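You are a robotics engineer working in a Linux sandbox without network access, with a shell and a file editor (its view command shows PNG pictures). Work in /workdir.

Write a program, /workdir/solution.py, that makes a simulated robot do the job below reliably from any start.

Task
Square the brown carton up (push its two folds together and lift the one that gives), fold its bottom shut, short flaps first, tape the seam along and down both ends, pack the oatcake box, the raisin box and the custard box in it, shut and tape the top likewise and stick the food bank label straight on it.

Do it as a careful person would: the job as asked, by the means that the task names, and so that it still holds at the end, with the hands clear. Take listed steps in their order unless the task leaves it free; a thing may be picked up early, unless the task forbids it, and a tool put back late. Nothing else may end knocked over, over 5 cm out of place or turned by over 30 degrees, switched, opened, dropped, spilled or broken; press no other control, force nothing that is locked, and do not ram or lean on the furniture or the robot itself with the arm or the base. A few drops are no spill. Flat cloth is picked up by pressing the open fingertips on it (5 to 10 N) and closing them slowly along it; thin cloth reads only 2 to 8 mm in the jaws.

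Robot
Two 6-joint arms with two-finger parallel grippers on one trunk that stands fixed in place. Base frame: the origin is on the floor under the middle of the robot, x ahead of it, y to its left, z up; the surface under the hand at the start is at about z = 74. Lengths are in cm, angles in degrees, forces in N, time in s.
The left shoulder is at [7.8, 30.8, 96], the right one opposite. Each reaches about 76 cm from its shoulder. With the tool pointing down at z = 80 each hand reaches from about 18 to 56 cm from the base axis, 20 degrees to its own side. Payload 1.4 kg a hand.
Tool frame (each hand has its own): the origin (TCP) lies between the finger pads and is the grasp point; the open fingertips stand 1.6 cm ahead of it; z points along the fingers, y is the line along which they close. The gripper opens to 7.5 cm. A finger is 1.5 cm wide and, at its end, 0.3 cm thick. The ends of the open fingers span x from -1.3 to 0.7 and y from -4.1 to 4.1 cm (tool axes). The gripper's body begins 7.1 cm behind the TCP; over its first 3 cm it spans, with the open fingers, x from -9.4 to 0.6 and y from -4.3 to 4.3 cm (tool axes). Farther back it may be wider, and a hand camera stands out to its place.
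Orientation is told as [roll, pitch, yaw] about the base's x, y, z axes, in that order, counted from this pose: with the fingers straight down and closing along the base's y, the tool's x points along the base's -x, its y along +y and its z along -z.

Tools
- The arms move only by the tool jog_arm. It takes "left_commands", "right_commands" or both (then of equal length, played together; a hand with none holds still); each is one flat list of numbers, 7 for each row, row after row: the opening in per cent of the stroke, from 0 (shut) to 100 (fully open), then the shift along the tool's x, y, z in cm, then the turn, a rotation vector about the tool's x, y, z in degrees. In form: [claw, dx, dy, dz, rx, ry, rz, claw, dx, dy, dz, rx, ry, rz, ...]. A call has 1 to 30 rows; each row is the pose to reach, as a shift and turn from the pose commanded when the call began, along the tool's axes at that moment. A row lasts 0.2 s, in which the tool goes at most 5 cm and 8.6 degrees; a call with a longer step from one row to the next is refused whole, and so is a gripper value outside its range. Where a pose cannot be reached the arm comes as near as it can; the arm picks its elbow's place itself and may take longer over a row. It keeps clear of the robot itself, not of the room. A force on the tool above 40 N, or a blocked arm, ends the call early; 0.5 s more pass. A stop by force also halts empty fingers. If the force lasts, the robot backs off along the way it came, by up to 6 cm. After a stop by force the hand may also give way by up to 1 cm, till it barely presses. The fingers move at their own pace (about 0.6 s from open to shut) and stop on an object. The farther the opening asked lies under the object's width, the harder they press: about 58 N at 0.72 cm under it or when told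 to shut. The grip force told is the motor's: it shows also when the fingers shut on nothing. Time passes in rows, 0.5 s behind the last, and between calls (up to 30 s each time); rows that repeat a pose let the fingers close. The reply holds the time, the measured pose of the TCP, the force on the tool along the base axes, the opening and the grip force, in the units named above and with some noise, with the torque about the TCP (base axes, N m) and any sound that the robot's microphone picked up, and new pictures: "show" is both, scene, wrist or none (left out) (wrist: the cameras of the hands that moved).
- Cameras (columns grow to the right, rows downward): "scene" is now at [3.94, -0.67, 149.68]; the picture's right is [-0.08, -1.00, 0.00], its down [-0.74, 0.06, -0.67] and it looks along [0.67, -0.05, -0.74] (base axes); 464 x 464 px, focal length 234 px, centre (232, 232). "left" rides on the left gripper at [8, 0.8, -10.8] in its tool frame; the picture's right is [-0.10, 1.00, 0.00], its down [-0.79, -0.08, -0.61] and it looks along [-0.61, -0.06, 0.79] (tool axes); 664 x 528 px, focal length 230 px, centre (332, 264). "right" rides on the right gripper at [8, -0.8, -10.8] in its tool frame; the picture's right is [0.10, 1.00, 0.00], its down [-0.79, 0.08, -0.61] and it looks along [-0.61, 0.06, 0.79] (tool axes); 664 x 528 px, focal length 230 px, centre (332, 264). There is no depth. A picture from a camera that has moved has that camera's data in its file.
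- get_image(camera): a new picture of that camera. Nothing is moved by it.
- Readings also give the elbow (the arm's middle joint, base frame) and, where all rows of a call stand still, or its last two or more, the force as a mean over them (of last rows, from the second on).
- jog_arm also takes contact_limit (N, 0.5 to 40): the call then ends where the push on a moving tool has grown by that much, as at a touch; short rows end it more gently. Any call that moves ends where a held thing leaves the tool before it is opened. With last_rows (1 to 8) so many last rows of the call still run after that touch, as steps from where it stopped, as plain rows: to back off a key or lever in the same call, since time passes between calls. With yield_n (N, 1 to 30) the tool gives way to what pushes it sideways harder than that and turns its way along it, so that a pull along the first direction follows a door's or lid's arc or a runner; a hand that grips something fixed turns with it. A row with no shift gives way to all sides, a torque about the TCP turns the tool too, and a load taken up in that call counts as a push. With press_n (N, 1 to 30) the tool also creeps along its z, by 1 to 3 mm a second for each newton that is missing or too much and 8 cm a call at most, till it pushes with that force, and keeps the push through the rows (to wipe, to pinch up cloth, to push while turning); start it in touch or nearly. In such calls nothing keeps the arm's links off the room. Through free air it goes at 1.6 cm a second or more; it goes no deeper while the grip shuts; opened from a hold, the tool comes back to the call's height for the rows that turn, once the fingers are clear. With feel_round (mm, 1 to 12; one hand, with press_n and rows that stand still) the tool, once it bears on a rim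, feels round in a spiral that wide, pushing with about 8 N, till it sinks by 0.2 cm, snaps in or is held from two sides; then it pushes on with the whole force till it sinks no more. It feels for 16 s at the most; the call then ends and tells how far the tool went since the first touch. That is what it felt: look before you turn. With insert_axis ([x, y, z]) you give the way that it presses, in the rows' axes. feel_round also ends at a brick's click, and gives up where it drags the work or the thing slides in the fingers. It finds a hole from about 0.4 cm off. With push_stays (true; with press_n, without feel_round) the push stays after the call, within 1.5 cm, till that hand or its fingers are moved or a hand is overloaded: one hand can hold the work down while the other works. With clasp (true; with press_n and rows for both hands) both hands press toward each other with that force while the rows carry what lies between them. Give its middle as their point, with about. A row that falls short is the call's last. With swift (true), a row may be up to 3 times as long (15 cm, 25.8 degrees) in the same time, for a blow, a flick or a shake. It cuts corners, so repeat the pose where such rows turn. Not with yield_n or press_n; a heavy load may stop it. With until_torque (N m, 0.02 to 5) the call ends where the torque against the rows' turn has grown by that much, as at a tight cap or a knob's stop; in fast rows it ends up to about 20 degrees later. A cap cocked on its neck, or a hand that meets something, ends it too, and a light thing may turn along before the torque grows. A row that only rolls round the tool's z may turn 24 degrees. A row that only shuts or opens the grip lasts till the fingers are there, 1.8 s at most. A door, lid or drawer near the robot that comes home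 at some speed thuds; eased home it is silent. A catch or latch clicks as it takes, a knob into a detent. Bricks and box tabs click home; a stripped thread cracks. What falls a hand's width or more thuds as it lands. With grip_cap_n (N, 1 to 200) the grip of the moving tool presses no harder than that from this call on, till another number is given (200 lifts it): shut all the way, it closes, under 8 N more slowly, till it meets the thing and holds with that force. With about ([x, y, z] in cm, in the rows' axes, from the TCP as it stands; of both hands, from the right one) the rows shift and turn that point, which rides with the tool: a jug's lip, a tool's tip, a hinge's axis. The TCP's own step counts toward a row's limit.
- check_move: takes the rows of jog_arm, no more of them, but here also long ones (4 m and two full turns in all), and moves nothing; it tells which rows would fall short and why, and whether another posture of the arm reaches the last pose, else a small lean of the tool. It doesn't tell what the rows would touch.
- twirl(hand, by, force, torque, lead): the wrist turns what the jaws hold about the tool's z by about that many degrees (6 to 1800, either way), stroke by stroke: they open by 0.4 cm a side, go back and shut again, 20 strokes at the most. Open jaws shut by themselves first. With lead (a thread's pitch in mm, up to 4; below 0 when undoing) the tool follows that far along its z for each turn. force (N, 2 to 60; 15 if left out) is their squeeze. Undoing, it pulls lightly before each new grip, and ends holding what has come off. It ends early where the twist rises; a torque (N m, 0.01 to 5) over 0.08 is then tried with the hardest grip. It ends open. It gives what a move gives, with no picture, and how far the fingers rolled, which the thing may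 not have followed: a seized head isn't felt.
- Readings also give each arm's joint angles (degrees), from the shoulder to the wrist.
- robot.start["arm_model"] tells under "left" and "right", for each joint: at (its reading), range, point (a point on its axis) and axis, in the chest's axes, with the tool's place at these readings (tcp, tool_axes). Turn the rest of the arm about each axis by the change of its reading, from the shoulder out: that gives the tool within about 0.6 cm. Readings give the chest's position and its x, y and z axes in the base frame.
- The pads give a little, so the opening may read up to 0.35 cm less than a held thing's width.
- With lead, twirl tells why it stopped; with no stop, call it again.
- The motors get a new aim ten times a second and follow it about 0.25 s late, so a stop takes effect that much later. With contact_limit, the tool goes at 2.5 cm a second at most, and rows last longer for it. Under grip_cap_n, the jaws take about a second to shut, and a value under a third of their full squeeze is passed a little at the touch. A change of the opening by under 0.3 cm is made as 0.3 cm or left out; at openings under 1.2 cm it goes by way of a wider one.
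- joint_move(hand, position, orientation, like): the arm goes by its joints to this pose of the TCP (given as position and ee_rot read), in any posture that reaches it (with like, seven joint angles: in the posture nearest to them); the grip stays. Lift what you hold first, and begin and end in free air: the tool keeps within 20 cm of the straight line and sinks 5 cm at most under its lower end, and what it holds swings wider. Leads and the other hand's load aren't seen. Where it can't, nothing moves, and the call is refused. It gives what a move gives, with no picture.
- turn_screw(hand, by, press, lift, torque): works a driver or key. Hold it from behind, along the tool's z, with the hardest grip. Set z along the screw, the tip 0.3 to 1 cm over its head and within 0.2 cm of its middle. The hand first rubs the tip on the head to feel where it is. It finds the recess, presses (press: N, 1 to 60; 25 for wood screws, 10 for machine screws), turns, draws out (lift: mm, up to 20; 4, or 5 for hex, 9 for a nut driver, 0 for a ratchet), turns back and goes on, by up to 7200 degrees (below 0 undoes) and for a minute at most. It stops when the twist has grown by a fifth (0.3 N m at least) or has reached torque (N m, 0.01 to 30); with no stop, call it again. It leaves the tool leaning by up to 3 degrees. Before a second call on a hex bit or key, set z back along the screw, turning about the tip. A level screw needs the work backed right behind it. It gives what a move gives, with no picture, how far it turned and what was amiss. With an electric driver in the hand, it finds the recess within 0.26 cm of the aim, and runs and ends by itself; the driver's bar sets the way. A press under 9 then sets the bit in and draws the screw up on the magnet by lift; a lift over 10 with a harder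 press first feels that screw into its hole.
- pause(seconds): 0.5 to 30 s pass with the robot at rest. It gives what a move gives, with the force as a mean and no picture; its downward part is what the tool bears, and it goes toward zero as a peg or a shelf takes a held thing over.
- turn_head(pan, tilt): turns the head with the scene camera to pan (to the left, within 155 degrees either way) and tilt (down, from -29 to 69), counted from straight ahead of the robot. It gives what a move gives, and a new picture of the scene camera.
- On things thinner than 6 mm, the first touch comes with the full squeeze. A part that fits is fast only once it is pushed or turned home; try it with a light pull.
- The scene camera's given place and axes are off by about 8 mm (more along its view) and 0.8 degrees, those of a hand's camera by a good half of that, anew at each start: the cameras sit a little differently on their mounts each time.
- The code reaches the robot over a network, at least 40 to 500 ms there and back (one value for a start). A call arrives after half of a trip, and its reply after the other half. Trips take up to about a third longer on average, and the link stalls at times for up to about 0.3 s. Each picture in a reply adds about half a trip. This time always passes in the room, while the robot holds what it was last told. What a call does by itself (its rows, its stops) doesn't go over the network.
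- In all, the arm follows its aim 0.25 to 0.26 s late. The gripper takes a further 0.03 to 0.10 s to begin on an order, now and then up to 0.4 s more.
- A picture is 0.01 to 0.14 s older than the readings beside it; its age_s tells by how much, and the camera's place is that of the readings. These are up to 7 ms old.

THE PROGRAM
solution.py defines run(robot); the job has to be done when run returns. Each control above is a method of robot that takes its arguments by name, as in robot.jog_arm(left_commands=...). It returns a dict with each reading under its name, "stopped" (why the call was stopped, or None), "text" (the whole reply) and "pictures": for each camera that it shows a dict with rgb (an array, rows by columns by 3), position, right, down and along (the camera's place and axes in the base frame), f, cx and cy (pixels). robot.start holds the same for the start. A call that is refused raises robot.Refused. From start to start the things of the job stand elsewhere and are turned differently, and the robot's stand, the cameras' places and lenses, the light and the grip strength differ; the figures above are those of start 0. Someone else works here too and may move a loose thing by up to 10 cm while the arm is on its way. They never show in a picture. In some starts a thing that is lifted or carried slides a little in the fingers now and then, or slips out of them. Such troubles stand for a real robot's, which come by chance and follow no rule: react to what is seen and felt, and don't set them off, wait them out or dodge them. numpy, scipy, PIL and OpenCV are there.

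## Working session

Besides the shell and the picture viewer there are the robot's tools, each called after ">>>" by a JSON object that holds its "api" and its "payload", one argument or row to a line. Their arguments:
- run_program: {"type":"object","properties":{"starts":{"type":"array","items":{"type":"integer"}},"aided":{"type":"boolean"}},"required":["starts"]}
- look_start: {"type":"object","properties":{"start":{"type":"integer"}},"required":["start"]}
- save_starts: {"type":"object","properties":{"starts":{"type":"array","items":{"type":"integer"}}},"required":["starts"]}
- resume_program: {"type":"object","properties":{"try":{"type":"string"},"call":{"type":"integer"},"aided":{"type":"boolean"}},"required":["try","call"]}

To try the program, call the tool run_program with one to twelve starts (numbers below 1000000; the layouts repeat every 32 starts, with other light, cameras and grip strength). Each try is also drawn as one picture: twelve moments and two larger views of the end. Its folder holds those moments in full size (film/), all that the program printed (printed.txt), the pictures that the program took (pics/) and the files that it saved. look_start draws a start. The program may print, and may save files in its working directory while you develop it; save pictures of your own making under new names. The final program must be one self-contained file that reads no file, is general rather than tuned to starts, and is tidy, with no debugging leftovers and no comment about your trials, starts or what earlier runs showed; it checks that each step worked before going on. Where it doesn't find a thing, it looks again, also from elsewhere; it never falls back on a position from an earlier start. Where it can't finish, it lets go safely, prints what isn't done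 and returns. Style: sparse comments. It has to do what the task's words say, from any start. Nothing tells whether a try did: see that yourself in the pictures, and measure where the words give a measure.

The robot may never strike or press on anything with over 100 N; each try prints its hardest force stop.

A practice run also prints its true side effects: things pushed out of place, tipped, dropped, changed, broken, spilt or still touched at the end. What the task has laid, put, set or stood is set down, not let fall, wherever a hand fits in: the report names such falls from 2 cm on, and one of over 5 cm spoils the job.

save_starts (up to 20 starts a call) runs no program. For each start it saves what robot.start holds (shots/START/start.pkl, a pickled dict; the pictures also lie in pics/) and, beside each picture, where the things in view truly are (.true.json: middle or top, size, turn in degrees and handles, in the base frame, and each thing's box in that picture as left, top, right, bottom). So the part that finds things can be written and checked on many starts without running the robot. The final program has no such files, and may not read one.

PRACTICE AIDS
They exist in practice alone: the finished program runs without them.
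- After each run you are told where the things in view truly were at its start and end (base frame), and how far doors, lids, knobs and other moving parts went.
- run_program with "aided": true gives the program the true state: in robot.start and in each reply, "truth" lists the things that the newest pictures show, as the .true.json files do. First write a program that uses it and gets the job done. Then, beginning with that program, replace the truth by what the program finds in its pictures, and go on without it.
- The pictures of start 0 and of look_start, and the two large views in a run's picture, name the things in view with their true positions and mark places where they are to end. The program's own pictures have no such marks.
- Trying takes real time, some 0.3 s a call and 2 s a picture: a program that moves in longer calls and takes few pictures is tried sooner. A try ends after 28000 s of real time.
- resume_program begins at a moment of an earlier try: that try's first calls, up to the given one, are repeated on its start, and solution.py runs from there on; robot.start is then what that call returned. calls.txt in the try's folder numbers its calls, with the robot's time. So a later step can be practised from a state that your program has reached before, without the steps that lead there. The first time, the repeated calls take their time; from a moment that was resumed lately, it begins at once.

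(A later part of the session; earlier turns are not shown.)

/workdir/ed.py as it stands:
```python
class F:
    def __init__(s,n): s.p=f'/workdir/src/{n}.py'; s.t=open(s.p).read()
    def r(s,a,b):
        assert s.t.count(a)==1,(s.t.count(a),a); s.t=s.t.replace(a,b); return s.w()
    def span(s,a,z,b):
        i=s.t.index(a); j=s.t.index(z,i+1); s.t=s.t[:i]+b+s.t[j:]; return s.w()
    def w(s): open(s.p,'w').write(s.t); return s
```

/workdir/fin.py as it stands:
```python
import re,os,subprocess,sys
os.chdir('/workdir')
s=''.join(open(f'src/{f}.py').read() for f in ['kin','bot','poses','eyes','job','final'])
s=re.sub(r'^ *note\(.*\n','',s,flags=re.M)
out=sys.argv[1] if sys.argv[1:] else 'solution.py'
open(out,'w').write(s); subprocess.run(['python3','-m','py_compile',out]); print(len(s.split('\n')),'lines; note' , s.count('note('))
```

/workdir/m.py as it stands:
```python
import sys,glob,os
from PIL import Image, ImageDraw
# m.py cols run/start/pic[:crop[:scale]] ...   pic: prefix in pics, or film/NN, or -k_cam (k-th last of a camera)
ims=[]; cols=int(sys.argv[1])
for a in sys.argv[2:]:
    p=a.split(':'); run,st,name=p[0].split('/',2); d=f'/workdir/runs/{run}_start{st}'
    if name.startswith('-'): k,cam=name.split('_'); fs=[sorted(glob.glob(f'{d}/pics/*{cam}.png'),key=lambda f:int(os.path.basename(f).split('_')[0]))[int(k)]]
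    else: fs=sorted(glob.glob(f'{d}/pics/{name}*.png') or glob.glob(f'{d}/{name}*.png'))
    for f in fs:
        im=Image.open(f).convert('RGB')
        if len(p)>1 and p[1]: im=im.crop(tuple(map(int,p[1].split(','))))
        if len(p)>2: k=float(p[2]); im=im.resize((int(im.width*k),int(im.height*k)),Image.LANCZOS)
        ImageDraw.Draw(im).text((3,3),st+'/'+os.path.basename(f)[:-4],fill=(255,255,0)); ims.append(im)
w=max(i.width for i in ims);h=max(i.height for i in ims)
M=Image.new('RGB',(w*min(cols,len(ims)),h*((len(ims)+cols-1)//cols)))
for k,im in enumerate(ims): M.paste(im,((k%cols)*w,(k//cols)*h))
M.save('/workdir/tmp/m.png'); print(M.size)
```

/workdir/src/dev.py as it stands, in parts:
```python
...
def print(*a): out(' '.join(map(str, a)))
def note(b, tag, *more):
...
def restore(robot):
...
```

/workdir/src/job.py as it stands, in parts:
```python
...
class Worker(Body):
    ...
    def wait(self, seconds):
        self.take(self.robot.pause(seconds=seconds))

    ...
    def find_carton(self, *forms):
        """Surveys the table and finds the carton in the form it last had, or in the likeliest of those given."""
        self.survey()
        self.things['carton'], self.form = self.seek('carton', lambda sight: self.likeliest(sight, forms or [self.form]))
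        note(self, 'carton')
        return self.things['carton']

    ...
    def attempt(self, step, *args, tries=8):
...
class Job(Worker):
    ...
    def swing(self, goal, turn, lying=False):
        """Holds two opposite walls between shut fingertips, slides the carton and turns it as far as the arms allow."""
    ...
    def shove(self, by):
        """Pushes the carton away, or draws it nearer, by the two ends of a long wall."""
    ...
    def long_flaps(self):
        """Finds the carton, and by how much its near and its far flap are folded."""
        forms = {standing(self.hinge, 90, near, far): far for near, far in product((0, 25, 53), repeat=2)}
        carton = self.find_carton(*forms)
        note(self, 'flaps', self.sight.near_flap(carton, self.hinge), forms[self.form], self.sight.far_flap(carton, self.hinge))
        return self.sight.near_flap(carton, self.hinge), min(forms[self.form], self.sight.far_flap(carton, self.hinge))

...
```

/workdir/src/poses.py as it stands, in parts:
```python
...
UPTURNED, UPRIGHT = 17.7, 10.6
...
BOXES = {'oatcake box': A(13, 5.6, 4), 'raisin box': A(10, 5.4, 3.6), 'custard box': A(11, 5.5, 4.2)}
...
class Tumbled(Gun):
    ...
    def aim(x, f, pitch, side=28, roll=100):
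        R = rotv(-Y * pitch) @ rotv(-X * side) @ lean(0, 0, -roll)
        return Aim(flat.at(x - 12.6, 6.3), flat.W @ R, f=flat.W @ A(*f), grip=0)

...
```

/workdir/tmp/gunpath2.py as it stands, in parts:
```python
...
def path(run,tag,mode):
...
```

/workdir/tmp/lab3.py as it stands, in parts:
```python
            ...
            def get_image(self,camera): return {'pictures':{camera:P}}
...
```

View /workdir/tmp/m.png

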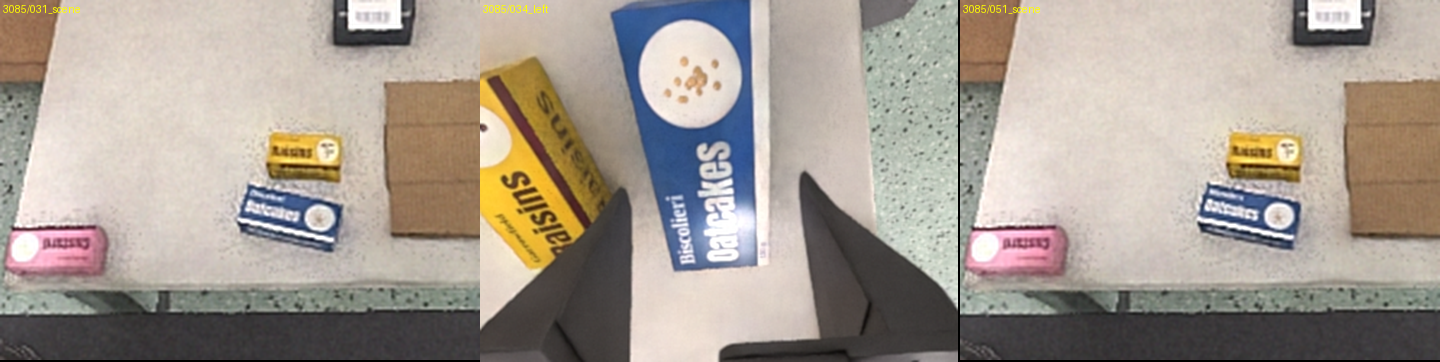

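```bash
cd /workdir && python3 - <<'E'
from ed import F
F('job').r("""        for hand, arm in self.arm.items():
            if arm.width < 1 and arm.load:
                arm.held = arm.load = self.put_down = None
                self.fallen |= hand == 'right'
            way, arm.way_out""","""        self.check_loads()
        for hand, arm in self.arm.items():
            way, arm.way_out""")
F('job').r("""            try:
                return self.put_down and self.put_down()
""","""            self.check_loads()
            try:
                return self.put_down and self.put_down()
""")
F('job').r("""    def back_off(self):
""","""    def check_loads(self):
        \"\"\"Jaws that have lost their load shut within a moment.\"\"\"
        for hand, arm in self.arm.items():
            if arm.load:
                self.wait(1.5)
                if arm.width < 1:
                    arm.held = arm.load = self.put_down = None
                    self.fallen |= hand == 'right'

    def back_off(self):
""")
E
python3 - <<'E'
import glob,os,json
d='/workdir/runs/173_start3086'
C=[l.split() for l in open(d+'/calls.txt') if l[0].isdigit()]
I=[c for c in C if c[3] in('get_image','turn_head')]
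P=sorted(glob.glob(d+'/pics/*.png'),key=lambda f:int(os.path.basename(f).split('_')[0]))[3:]
print(len(I),len(P))
print(' '.join(f"{c[0]}:{c[1]}:{os.path.basename(p)[:-4].replace('_scene','')}" for c,p in zip(I,P)))
print([c[:2] for c in C if c[3] not in ('get_image','jog_arm')])
E
```

```text
156 156
2:5.1:002 3:5.7:003 4:6.3:004 5:7.1:005 8:12.3:008_left 21:34.3:025 24:41.0:029_left 37:63.7:046 40:69.8:050_left 53:91.7:066 54:92.6:067 55:93.4:068 57:100.3:071 63:115.0:079 65:121.4:081 72:134.4:089 75:143.0:093 79:157.1:098 81:163.0:100 87:177.8:107 89:182.4:109 95:194.9:116 97:199.8:118 103:212.4:125 105:218.9:127 112:232.0:135 115:240.1:138 119:258.3:143 124:272.8:149 125:273.7:150 127:280.4:152 136:307.3:162 137:308.2:163 139:314.3:165 162:351.8:190 163:352.7:191 164:354.3:192 166:360.0:194 175:377.7:203 177:385.6:205 203:426.0:232 204:427.5:233 206:434.3:235 231:476.3:261 232:477.8:262 234:481.5:264_right 241:495.5:271 242:496.4:272 244:502.4:274 252:517.4:282 254:523.4:284 260:534.7:290_right 272:556.8:303_left 298:615.4:331_right 300:621.2:333 301:622.4:334 302:623.2:335 304:629.1:337 312:647.0:345 314:652.9:347 323:672.2:356 325:677.9:358 334:696.7:367 336:702.8:369 341:712.8:374_right 353:735.0:386_left 381:796.2:416_right 383:801.6:418 384:802.5:419 385:803.5:420 387:808.4:422 396:829.0:431 397:829.9:432 399:836.5:434 408:861.4:443 409:862.3:444 412:866.6:447_left 424:888.9:459 434:907.8:469_left 436:913.4:471 438:919.4:473 445:933.0:480 448:937.6:483_left 460:958.1:495 470:976.5:505_left 472:981.8:507 475:986.2:510_left 487:1006.3:522 495:1020.0:530_left 497:1025.4:532 498:1026.1:533 500:1032.0:535 520:1066.2:555 521:1067.1:556 522:1068.5:557 524:1074.8:559 549:1116.7:584 550:1118.1:585 552:1124.9:587 579:1167.7:614 580:1169.0:615 581:1169.7:616 583:1175.6:618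 590:1189.0:625 593:1200.3:628 600:1213.8:635 602:1221.3:637 610:1235.7:645 612:1243.2:647 619:1256.3:654 621:1263.7:656 629:1278.3:664 631:1285.9:666 639:1300.1:674 641:1307.8:676 649:1322.5:684 651:1329.9:686 657:1342.2:692 659:1349.7:694 668:1368.4:703 669:1369.0:704 671:1375.0:706 678:1387.3:713_right 690:1409.1:725_left 721:1472.0:757_right 723:1477.5:759 724:1478.3:760 725:1479.0:761 727:1484.9:763 735:1503.5:771 737:1509.3:773 746:1529.2:782 748:1534.7:784 757:1554.7:793 759:1560.4:795 766:1572.5:802_right 777:1593.2:813_left 805:1654.1:842_right 807:1659.8:844 808:1660.7:845 810:1666.5:847_left 823:1687.6:860 826:1693.8:863 828:1699.3:865 837:1717.8:874 839:1723.4:876 847:1740.4:884 852:1748.5:889 855:1754.8:892 857:1760.2:894_right 868:1779.3:905 880:1812.4:917 883:1821.8:920 890:1835.4:927 892:1841.5:929 901:1867.4:938
[['2', '5.1'], ['52', '91.3'], ['117', '254.4'], ['158', '342.1'], ['199', '414.7'], ['227', '464.5'], ['516', '1056.5'], ['545', '1107.4'], ['574', '1155.4']]
```

```bash
cd /workdir && a=""; for k in 079 089 093 098 107 116 125 135 138 143 149 150; do a="$a 173/3086/${k}_scene:170,120,370,280:1.3"; done; for k in 616 618 625 628 635 645 654 664 674 684 692 703; do a="$a 173/3086/${k}_scene:130,110,330,270:1.3"; done; python3 m.py 6 $a
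```

```text
(1560, 832)
```

View /workdir/tmp/m.png

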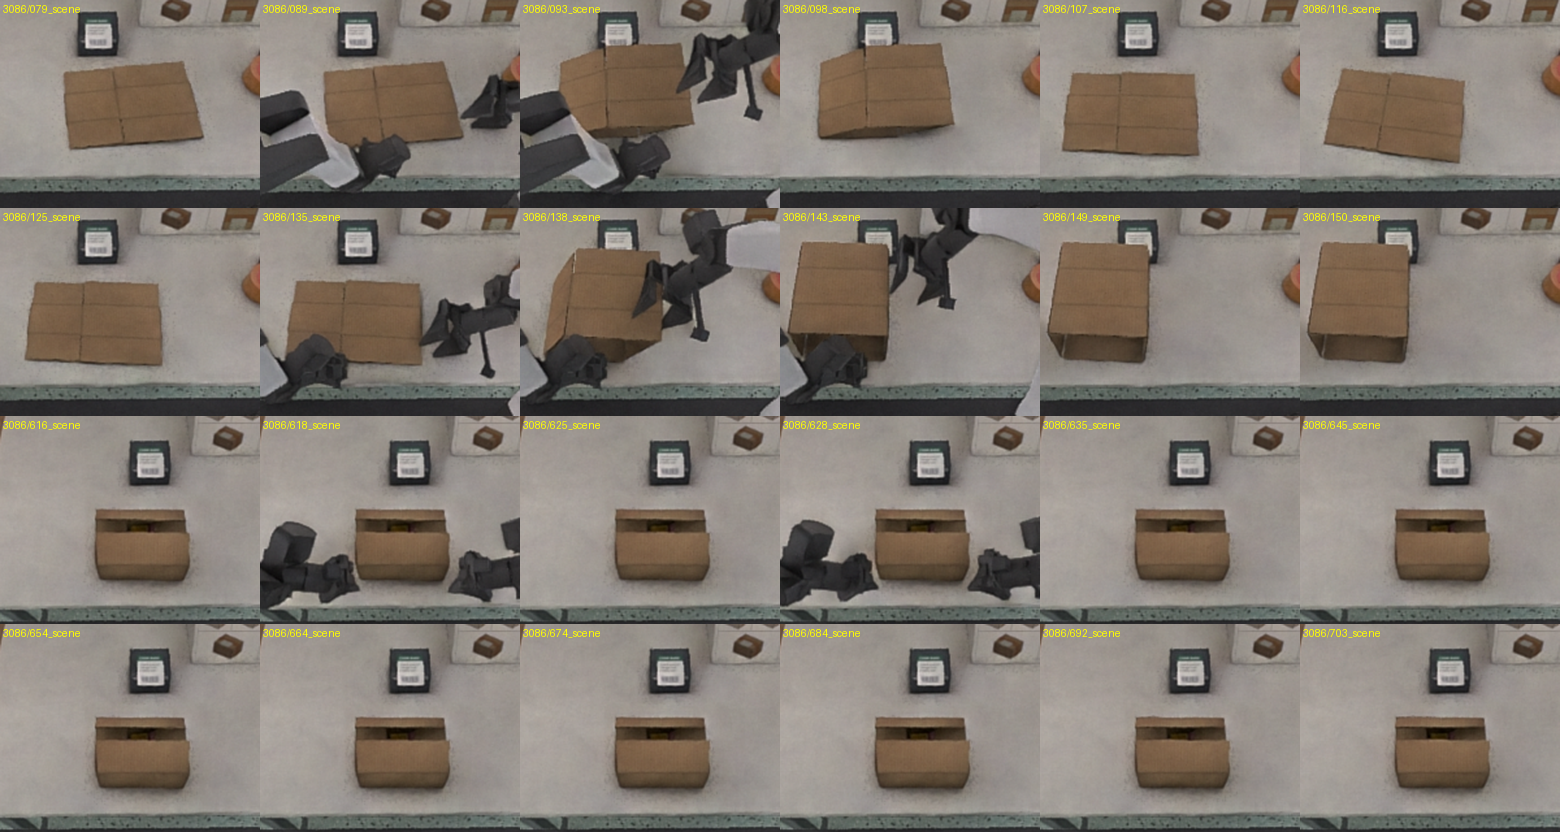

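```bash
cd /workdir && grep -n "def shove_aim" -A8 src/poses.py; python3 - <<'E'
from ed import F
F('job').r("""        for _ in range(9):
            carton, goal = self.find_carton(), (place or self.spot).foot
""","""        stroke = idle = 0
        for _ in range(9):
            carton, goal = self.find_carton(), (place or self.spot).foot
""")
F('job').r("""                self.swing(goal, turn)
            elif not max(""","""                self.swing(goal, turn)
                stroke = 0
            elif not max(""")
F('job').r("""                self.shove(-off[0])
""","""                idle = np.clip(idle - off[0] / 2, -2.5, 2.5) * (stroke * off[0] < 0)  # makes up for a shove that fell short
                stroke = idle - off[0]
                self.shove(stroke)
""")
E
cat > src/x9.py <<'E'
def run(robot):
    b = restore(robot); b.packed = list(BOXES); b.hinge = UPRIGHT; b.limp = False
    for n in BOXES: del b.things[n]
    for a in b.arm.values(): a.grip = min(100, a.width / 0.075); a.aim.grip = a.grip
    b.long_flaps()
    both = b.both
    def spy(aims, **o):
        both(aims, **o)
        if o.get('hold'): robot.get_image(camera='scene'); robot.get_image(camera='left'); b.wait(0.5); note(b, 'done', 'brown carton', b.left.force, b.right.force)
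    b.both = spy
    try: b.attempt(b.position, tries=1)
    except Trouble as e: print('TROUBLE', e)
    robot.get_image(camera='scene'); robot.turn_head(pan=150, tilt=-20)
E
python3 mk.py 174_start3086@begin loud=carton,done x9
```

```text
186:def shove_aim(carton, hand, way, out=0):
187-    """A shut fingertip by the end of the near wall (way 1) or the far one (way -1)."""
188-    s, finger = SIDE[hand], 2.4 if carton.size[2] > 12 else 1.3
189-    return eased(hand, Aim(carton.at(-way * (WIDE + finger + out), s * 8.3, 7.5), carton.W @ lean(-s * (90 - 6 * way), 52), grip=0))
190-
191-
192-def topple_aim(carton, edge, hand, angle, out=0, f=0):
193-    """A shut fingertip on an end wall, turning along as the carton tips over its far edge by an angle."""
194-    s, k, pitch = SIDE[hand], np.interp(angle, [0, 40], [0, 1]), np.interp(angle, [0, 60, 70, 90], [-42, 16, 16, 6])
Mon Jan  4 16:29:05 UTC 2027
resume 174_start3086 call ['2', '5.1', 's', 'turn_head'] 5.1
undefined: set()
```

>>> {"api": "resume_program", "payload": {
  "try": "173_start3086",
  "call": 578,
  "aided": true
}}

```text
start 3086: the program ran to its end; ended at 1221 s after 31 calls; force stops 0; side effects: none; picture: runs/179_start3086/film.png
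truly, at the start (base frame, cm): brown carton middle [42.0, -17.5, 74.2], turned -90.0 degrees; oatcake box middle [29.5, 14.3, 76.0], turned -99.0 degrees; brown carton inside top [37.5, -17.5, 81.8], turned -90.0 degrees; raisin box middle [29.3, 1.9, 75.8], turned -4.0 degrees; custard box middle [58.5, 7.7, 76.1], turned 157.0 degrees; food bank label middle [64.0, -5.0, 81.5], turned -90.0 degrees; brown carton front bottom flap middle [33.1, -17.5, 74.2], turned to 0.0 degrees (shut 90.0, open 0.0); brown carton left bottom flap middle [33.5, -14.0, 74.8], turned to 0.0 degrees (shut 90.0, open 0.0); brown carton left wall middle [42.0, -14.0, 74.8], turned to 2.0 degrees (shut 90.0, open 0.0); brown carton back bottom flap middle [33.1, -32.5, 75.1], turned to 0.0 degrees (shut 90.0, open 0.0); brown carton back wall middle [42.0, -32.5, 75.1], turned to 178.0 degrees (shut 90.0, open 0.0); brown carton left top flap middle [50.5, -14.0, 74.8], turned to 0.0 degrees (shut 90.0, open 0.0); brown carton front top flap middle [50.9, -17.5, 74.2], turned to 0.0 degrees (shut 90.0, open 0.0); brown carton back top flap middle [50.9, -32.5, 75.1], turned to 0.0 degrees (shut 90.0, open 0.0); label feeder middle [66.6, -5.0, 77.7], turned -90.0 degrees; red tape gun middle [48.4, -54.6, 76.9], turned 10.0 degrees
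truly, at the end (base frame, cm): brown carton middle [30.8, -1.9, 79.2], turned 89.0 degrees; food bank label middle [64.0, -5.0, 81.5], turned -90.0 degrees; red tape gun middle [47.8, -55.6, 76.9], turned 21.0 degrees
truly, parts that move: brown carton front bottom flap turns from 90 (shut) to 0 (open) degrees: 0 at the start, -3.1 to 90.5 on the way, 89.8 at the end; brown carton left bottom flap turns from 90 (shut) to 0 (open) degrees: 0 at the start, -3.7 to 162.8 on the way, 89.6 at the end; brown carton left wall turns from 90 (shut) to 0 (open) degrees: 2 at the start, 2 to 135 on the way, 87.5 at the end; brown carton back bottom flap turns from 90 (shut) to 0 (open) degrees: 0 at the start, -9.4 to 90.5 on the way, 89.2 at the end; brown carton back wall turns from 90 (shut) to 0 (open) degrees: 178 at the start, 45 to 178 on the way, 92.5 at the end; brown carton left top flap turns from 90 (shut) to 0 (open) degrees: 0 at the start, -2.6 to 97.1 on the way, 88.7 at the end; brown carton front top flap turns from 90 (shut) to 0 (open) degrees: 0 at the start, -0.6 to 90.3 on the way, 52.7 at the end; brown carton back top flap turns from 90 (shut) to 0 (open) degrees: 0 at the start, -10.8 to 90.3 on the way, 52.1 at the end
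[carton t1167] [37.2 -1.8] -0.70 h15.1 a-1 fit0.99 
[carton t1167] [37.3 -1.8] 0.00 h15.1 a0 fit0.99 
[done t1186] bro[30.3, -1.9, 79.5] y89 t91 [-4.7 0.1 0. ] [-4.9 0.8 2.2] Le[1.3 -0.1 0.6] Re[0.8 0. 0.3] bbf=89 btf=52 ftf=53 ltf=89 lw=88 rbf=92 rtf=91
[carton t1192] [37.4 -1.8] -0.80 h15.1 a-1 fit0.99 
[done t1210] bro[30.9, -1.9, 79.5] y89 t91 [-4.3 0.1 0.3] [-5. -0.5 1.8] Le[1.1 -0.2 0.5] Re[0.7 0.2 0.4] bbf=89 btf=52 ftf=53 ltf=89 lw=88 rbf=92 rtf=91
[carton t1216] [38.2 -1.7] -0.70 h15.1 a-1 fit0.99
```

```bash
cd /workdir && cat > tmp/ix.py <<'E'
import glob,os,sys
d=glob.glob(f'/workdir/runs/{sys.argv[1]}_start{sys.argv[2]}')[0]; a,b=map(float,sys.argv[3:5]) if sys.argv[3:] else (0,1e9)
C=[l.split() for l in open(d+'/calls.txt') if l[0].isdigit()]
P=iter(sorted(glob.glob(d+'/pics/*.png'),key=lambda f:int(os.path.basename(f).split('_')[0]))[3:])
o=[];t=0
for c in C:
    s=f"{float(c[1])-t:.1f}"; t=float(c[1])
    if c[3] in('get_image','turn_head'): s=f"[{c[0]}@{t:.0f}:{os.path.basename(next(P))[:-4].replace('_scene','')}]"
    elif c[3]!='jog_arm': s=c[3]+s
    if a<t<b and (sys.argv[3:] or s[0]=='[' or c[3]=='joint_move'): o.append(s)
print(' '.join(o))
E
python3 tmp/ix.py 173 3076
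```

```text
[2@4:002] [3@4:003] [4@4:004] [5@4:005] [8@9:008_left] [18@24:021] [21@30:025_left] [34@48:040] [37@54:044_left] [47@70:057] [48@70:058] [49@71:059] [51@77:062] [57@89:070] [59@95:073] [69@112:085] [72@119:089] [76@136:094] [80@147:099] [81@148:100] [83@153:102] [92@178:113] [93@179:114] [95@184:116] [117@213:140] [118@213:141] [119@214:142] [121@221:144] [146@253:171] [147@254:172] [149@259:174] [178@296:205] [179@297:206] [181@300:208_right] [188@312:215] [189@312:216] [191@317:218] [196@326:223_right] [207@343:235_left] [238@396:268_right] [240@401:271] [241@402:272] [242@402:273] [244@407:275] [253@423:284] [255@428:286] [264@444:295] [266@449:297] [275@464:306] [277@470:308] [284@479:315_right] [297@498:329_left] [327@551:361_right] [329@556:363] [330@556:364] [331@557:365] [333@560:367] [339@576:373] [340@576:374] [342@582:376] [351@604:385] [352@604:386] [355@608:389_left] [364@623:398] [374@638:408_left] [376@643:410] [379@647:413_left] [389@662:423] [399@677:433_left] [401@682:435] [404@685:438_left] [416@702:450] [424@713:458_left] [426@718:460] [427@718:461] [429@723:463] [452@753:486] [453@753:487] [454@754:488] [456@760:490] [486@797:520] [487@798:521] [489@804:523] [515@837:549] [516@838:550] [517@838:551] [519@843:553] [524@851:558_right] [535@868:569_left] [567@922:602_right] [569@928:604] [570@928:605] [571@928:606] [573@933:608] [582@950:617] [584@955:619] [592@968:627] [593@968:628] [595@973:630] [604@990:639] [606@994:641] [615@1011:650] [617@1017:652] [625@1029:660] [627@1034:662] [634@1043:669_right] [646@1061:681_left] [677@1116:713_right] joint_move0.8 [680@1121:716] [681@1122:717] [683@1126:719_right] [694@1140:730] [706@1169:742] [708@1174:744] [717@1197:753] [719@1200:755_right] [726@1212:762] [727@1212:763]
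```

```bash
cd /workdir && python3 tmp/ix.py 173 3076 927 1035; python3 m.py 5 173/3076/617_scene:130,110,330,270:1.5 173/3076/619_scene:130,110,330,270:1.5 173/3076/627_scene:130,110,330,270:1.5 173/3076/630_scene:130,110,330,270:1.5 173/3076/639_scene:130,110,330,270:1.5; grep -n "def clasp_aim" -A8 src/poses.py
```

```text
5.0 [569@928:604] [570@928:605] [571@928:606] 4.8 [573@933:608] 1.0 0.8 0.7 0.8 2.1 4.7 2.6 4.4 [582@950:617] 4.7 [584@955:619] 1.1 0.9 0.7 1.8 2.1 2.2 4.5 [592@968:627] [593@968:628] 4.6 [595@973:630] 1.0 0.8 0.9 0.7 1.6 4.8 2.3 4.4 [604@990:639] 4.6 [606@994:641] 1.0 0.8 0.7 0.8 1.6 4.6 2.5 4.4 [615@1011:650] 5.7 [617@1017:652] 1.3 0.7 0.9 0.7 2.2 1.6 4.6 [625@1029:660] 5.1 [627@1034:662] 0.9
(1500, 240)
179:def clasp_aim(centre, way, reach, hand, tilt, out=0, f=0, lead=0):
180-    """A shut fingertip on the wall whose normal heads `way` (the left hand's), or on the one opposite."""
181-    outward = SIDE[hand] * A(cos(way), sin(way), 0)
182-    p = centre + outward * (reach + 0.4 + out) + np.cross(Z, outward) * lead
183-    return eased(hand, Aim(p, lean(-SIDE[hand] * 74, tilt), f=-outward * f, grip=0))
184-
185-
186-def shove_aim(carton, hand, way, out=0):
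187-    """A shut fingertip by the end of the near wall (way 1) or the far one (way -1)."""
```

View /workdir/tmp/m.png

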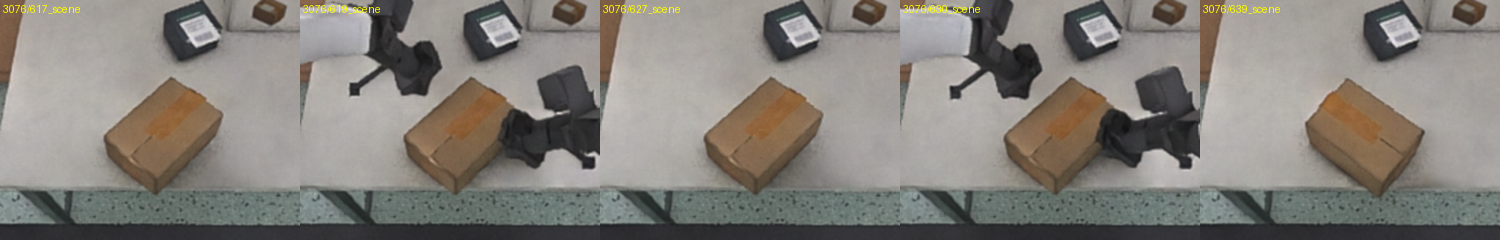

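```bash
cd /workdir && rm -rf src_bak180; cp -r src src_bak180; python3 fin.py
```

```text
2165 lines; note 0
```

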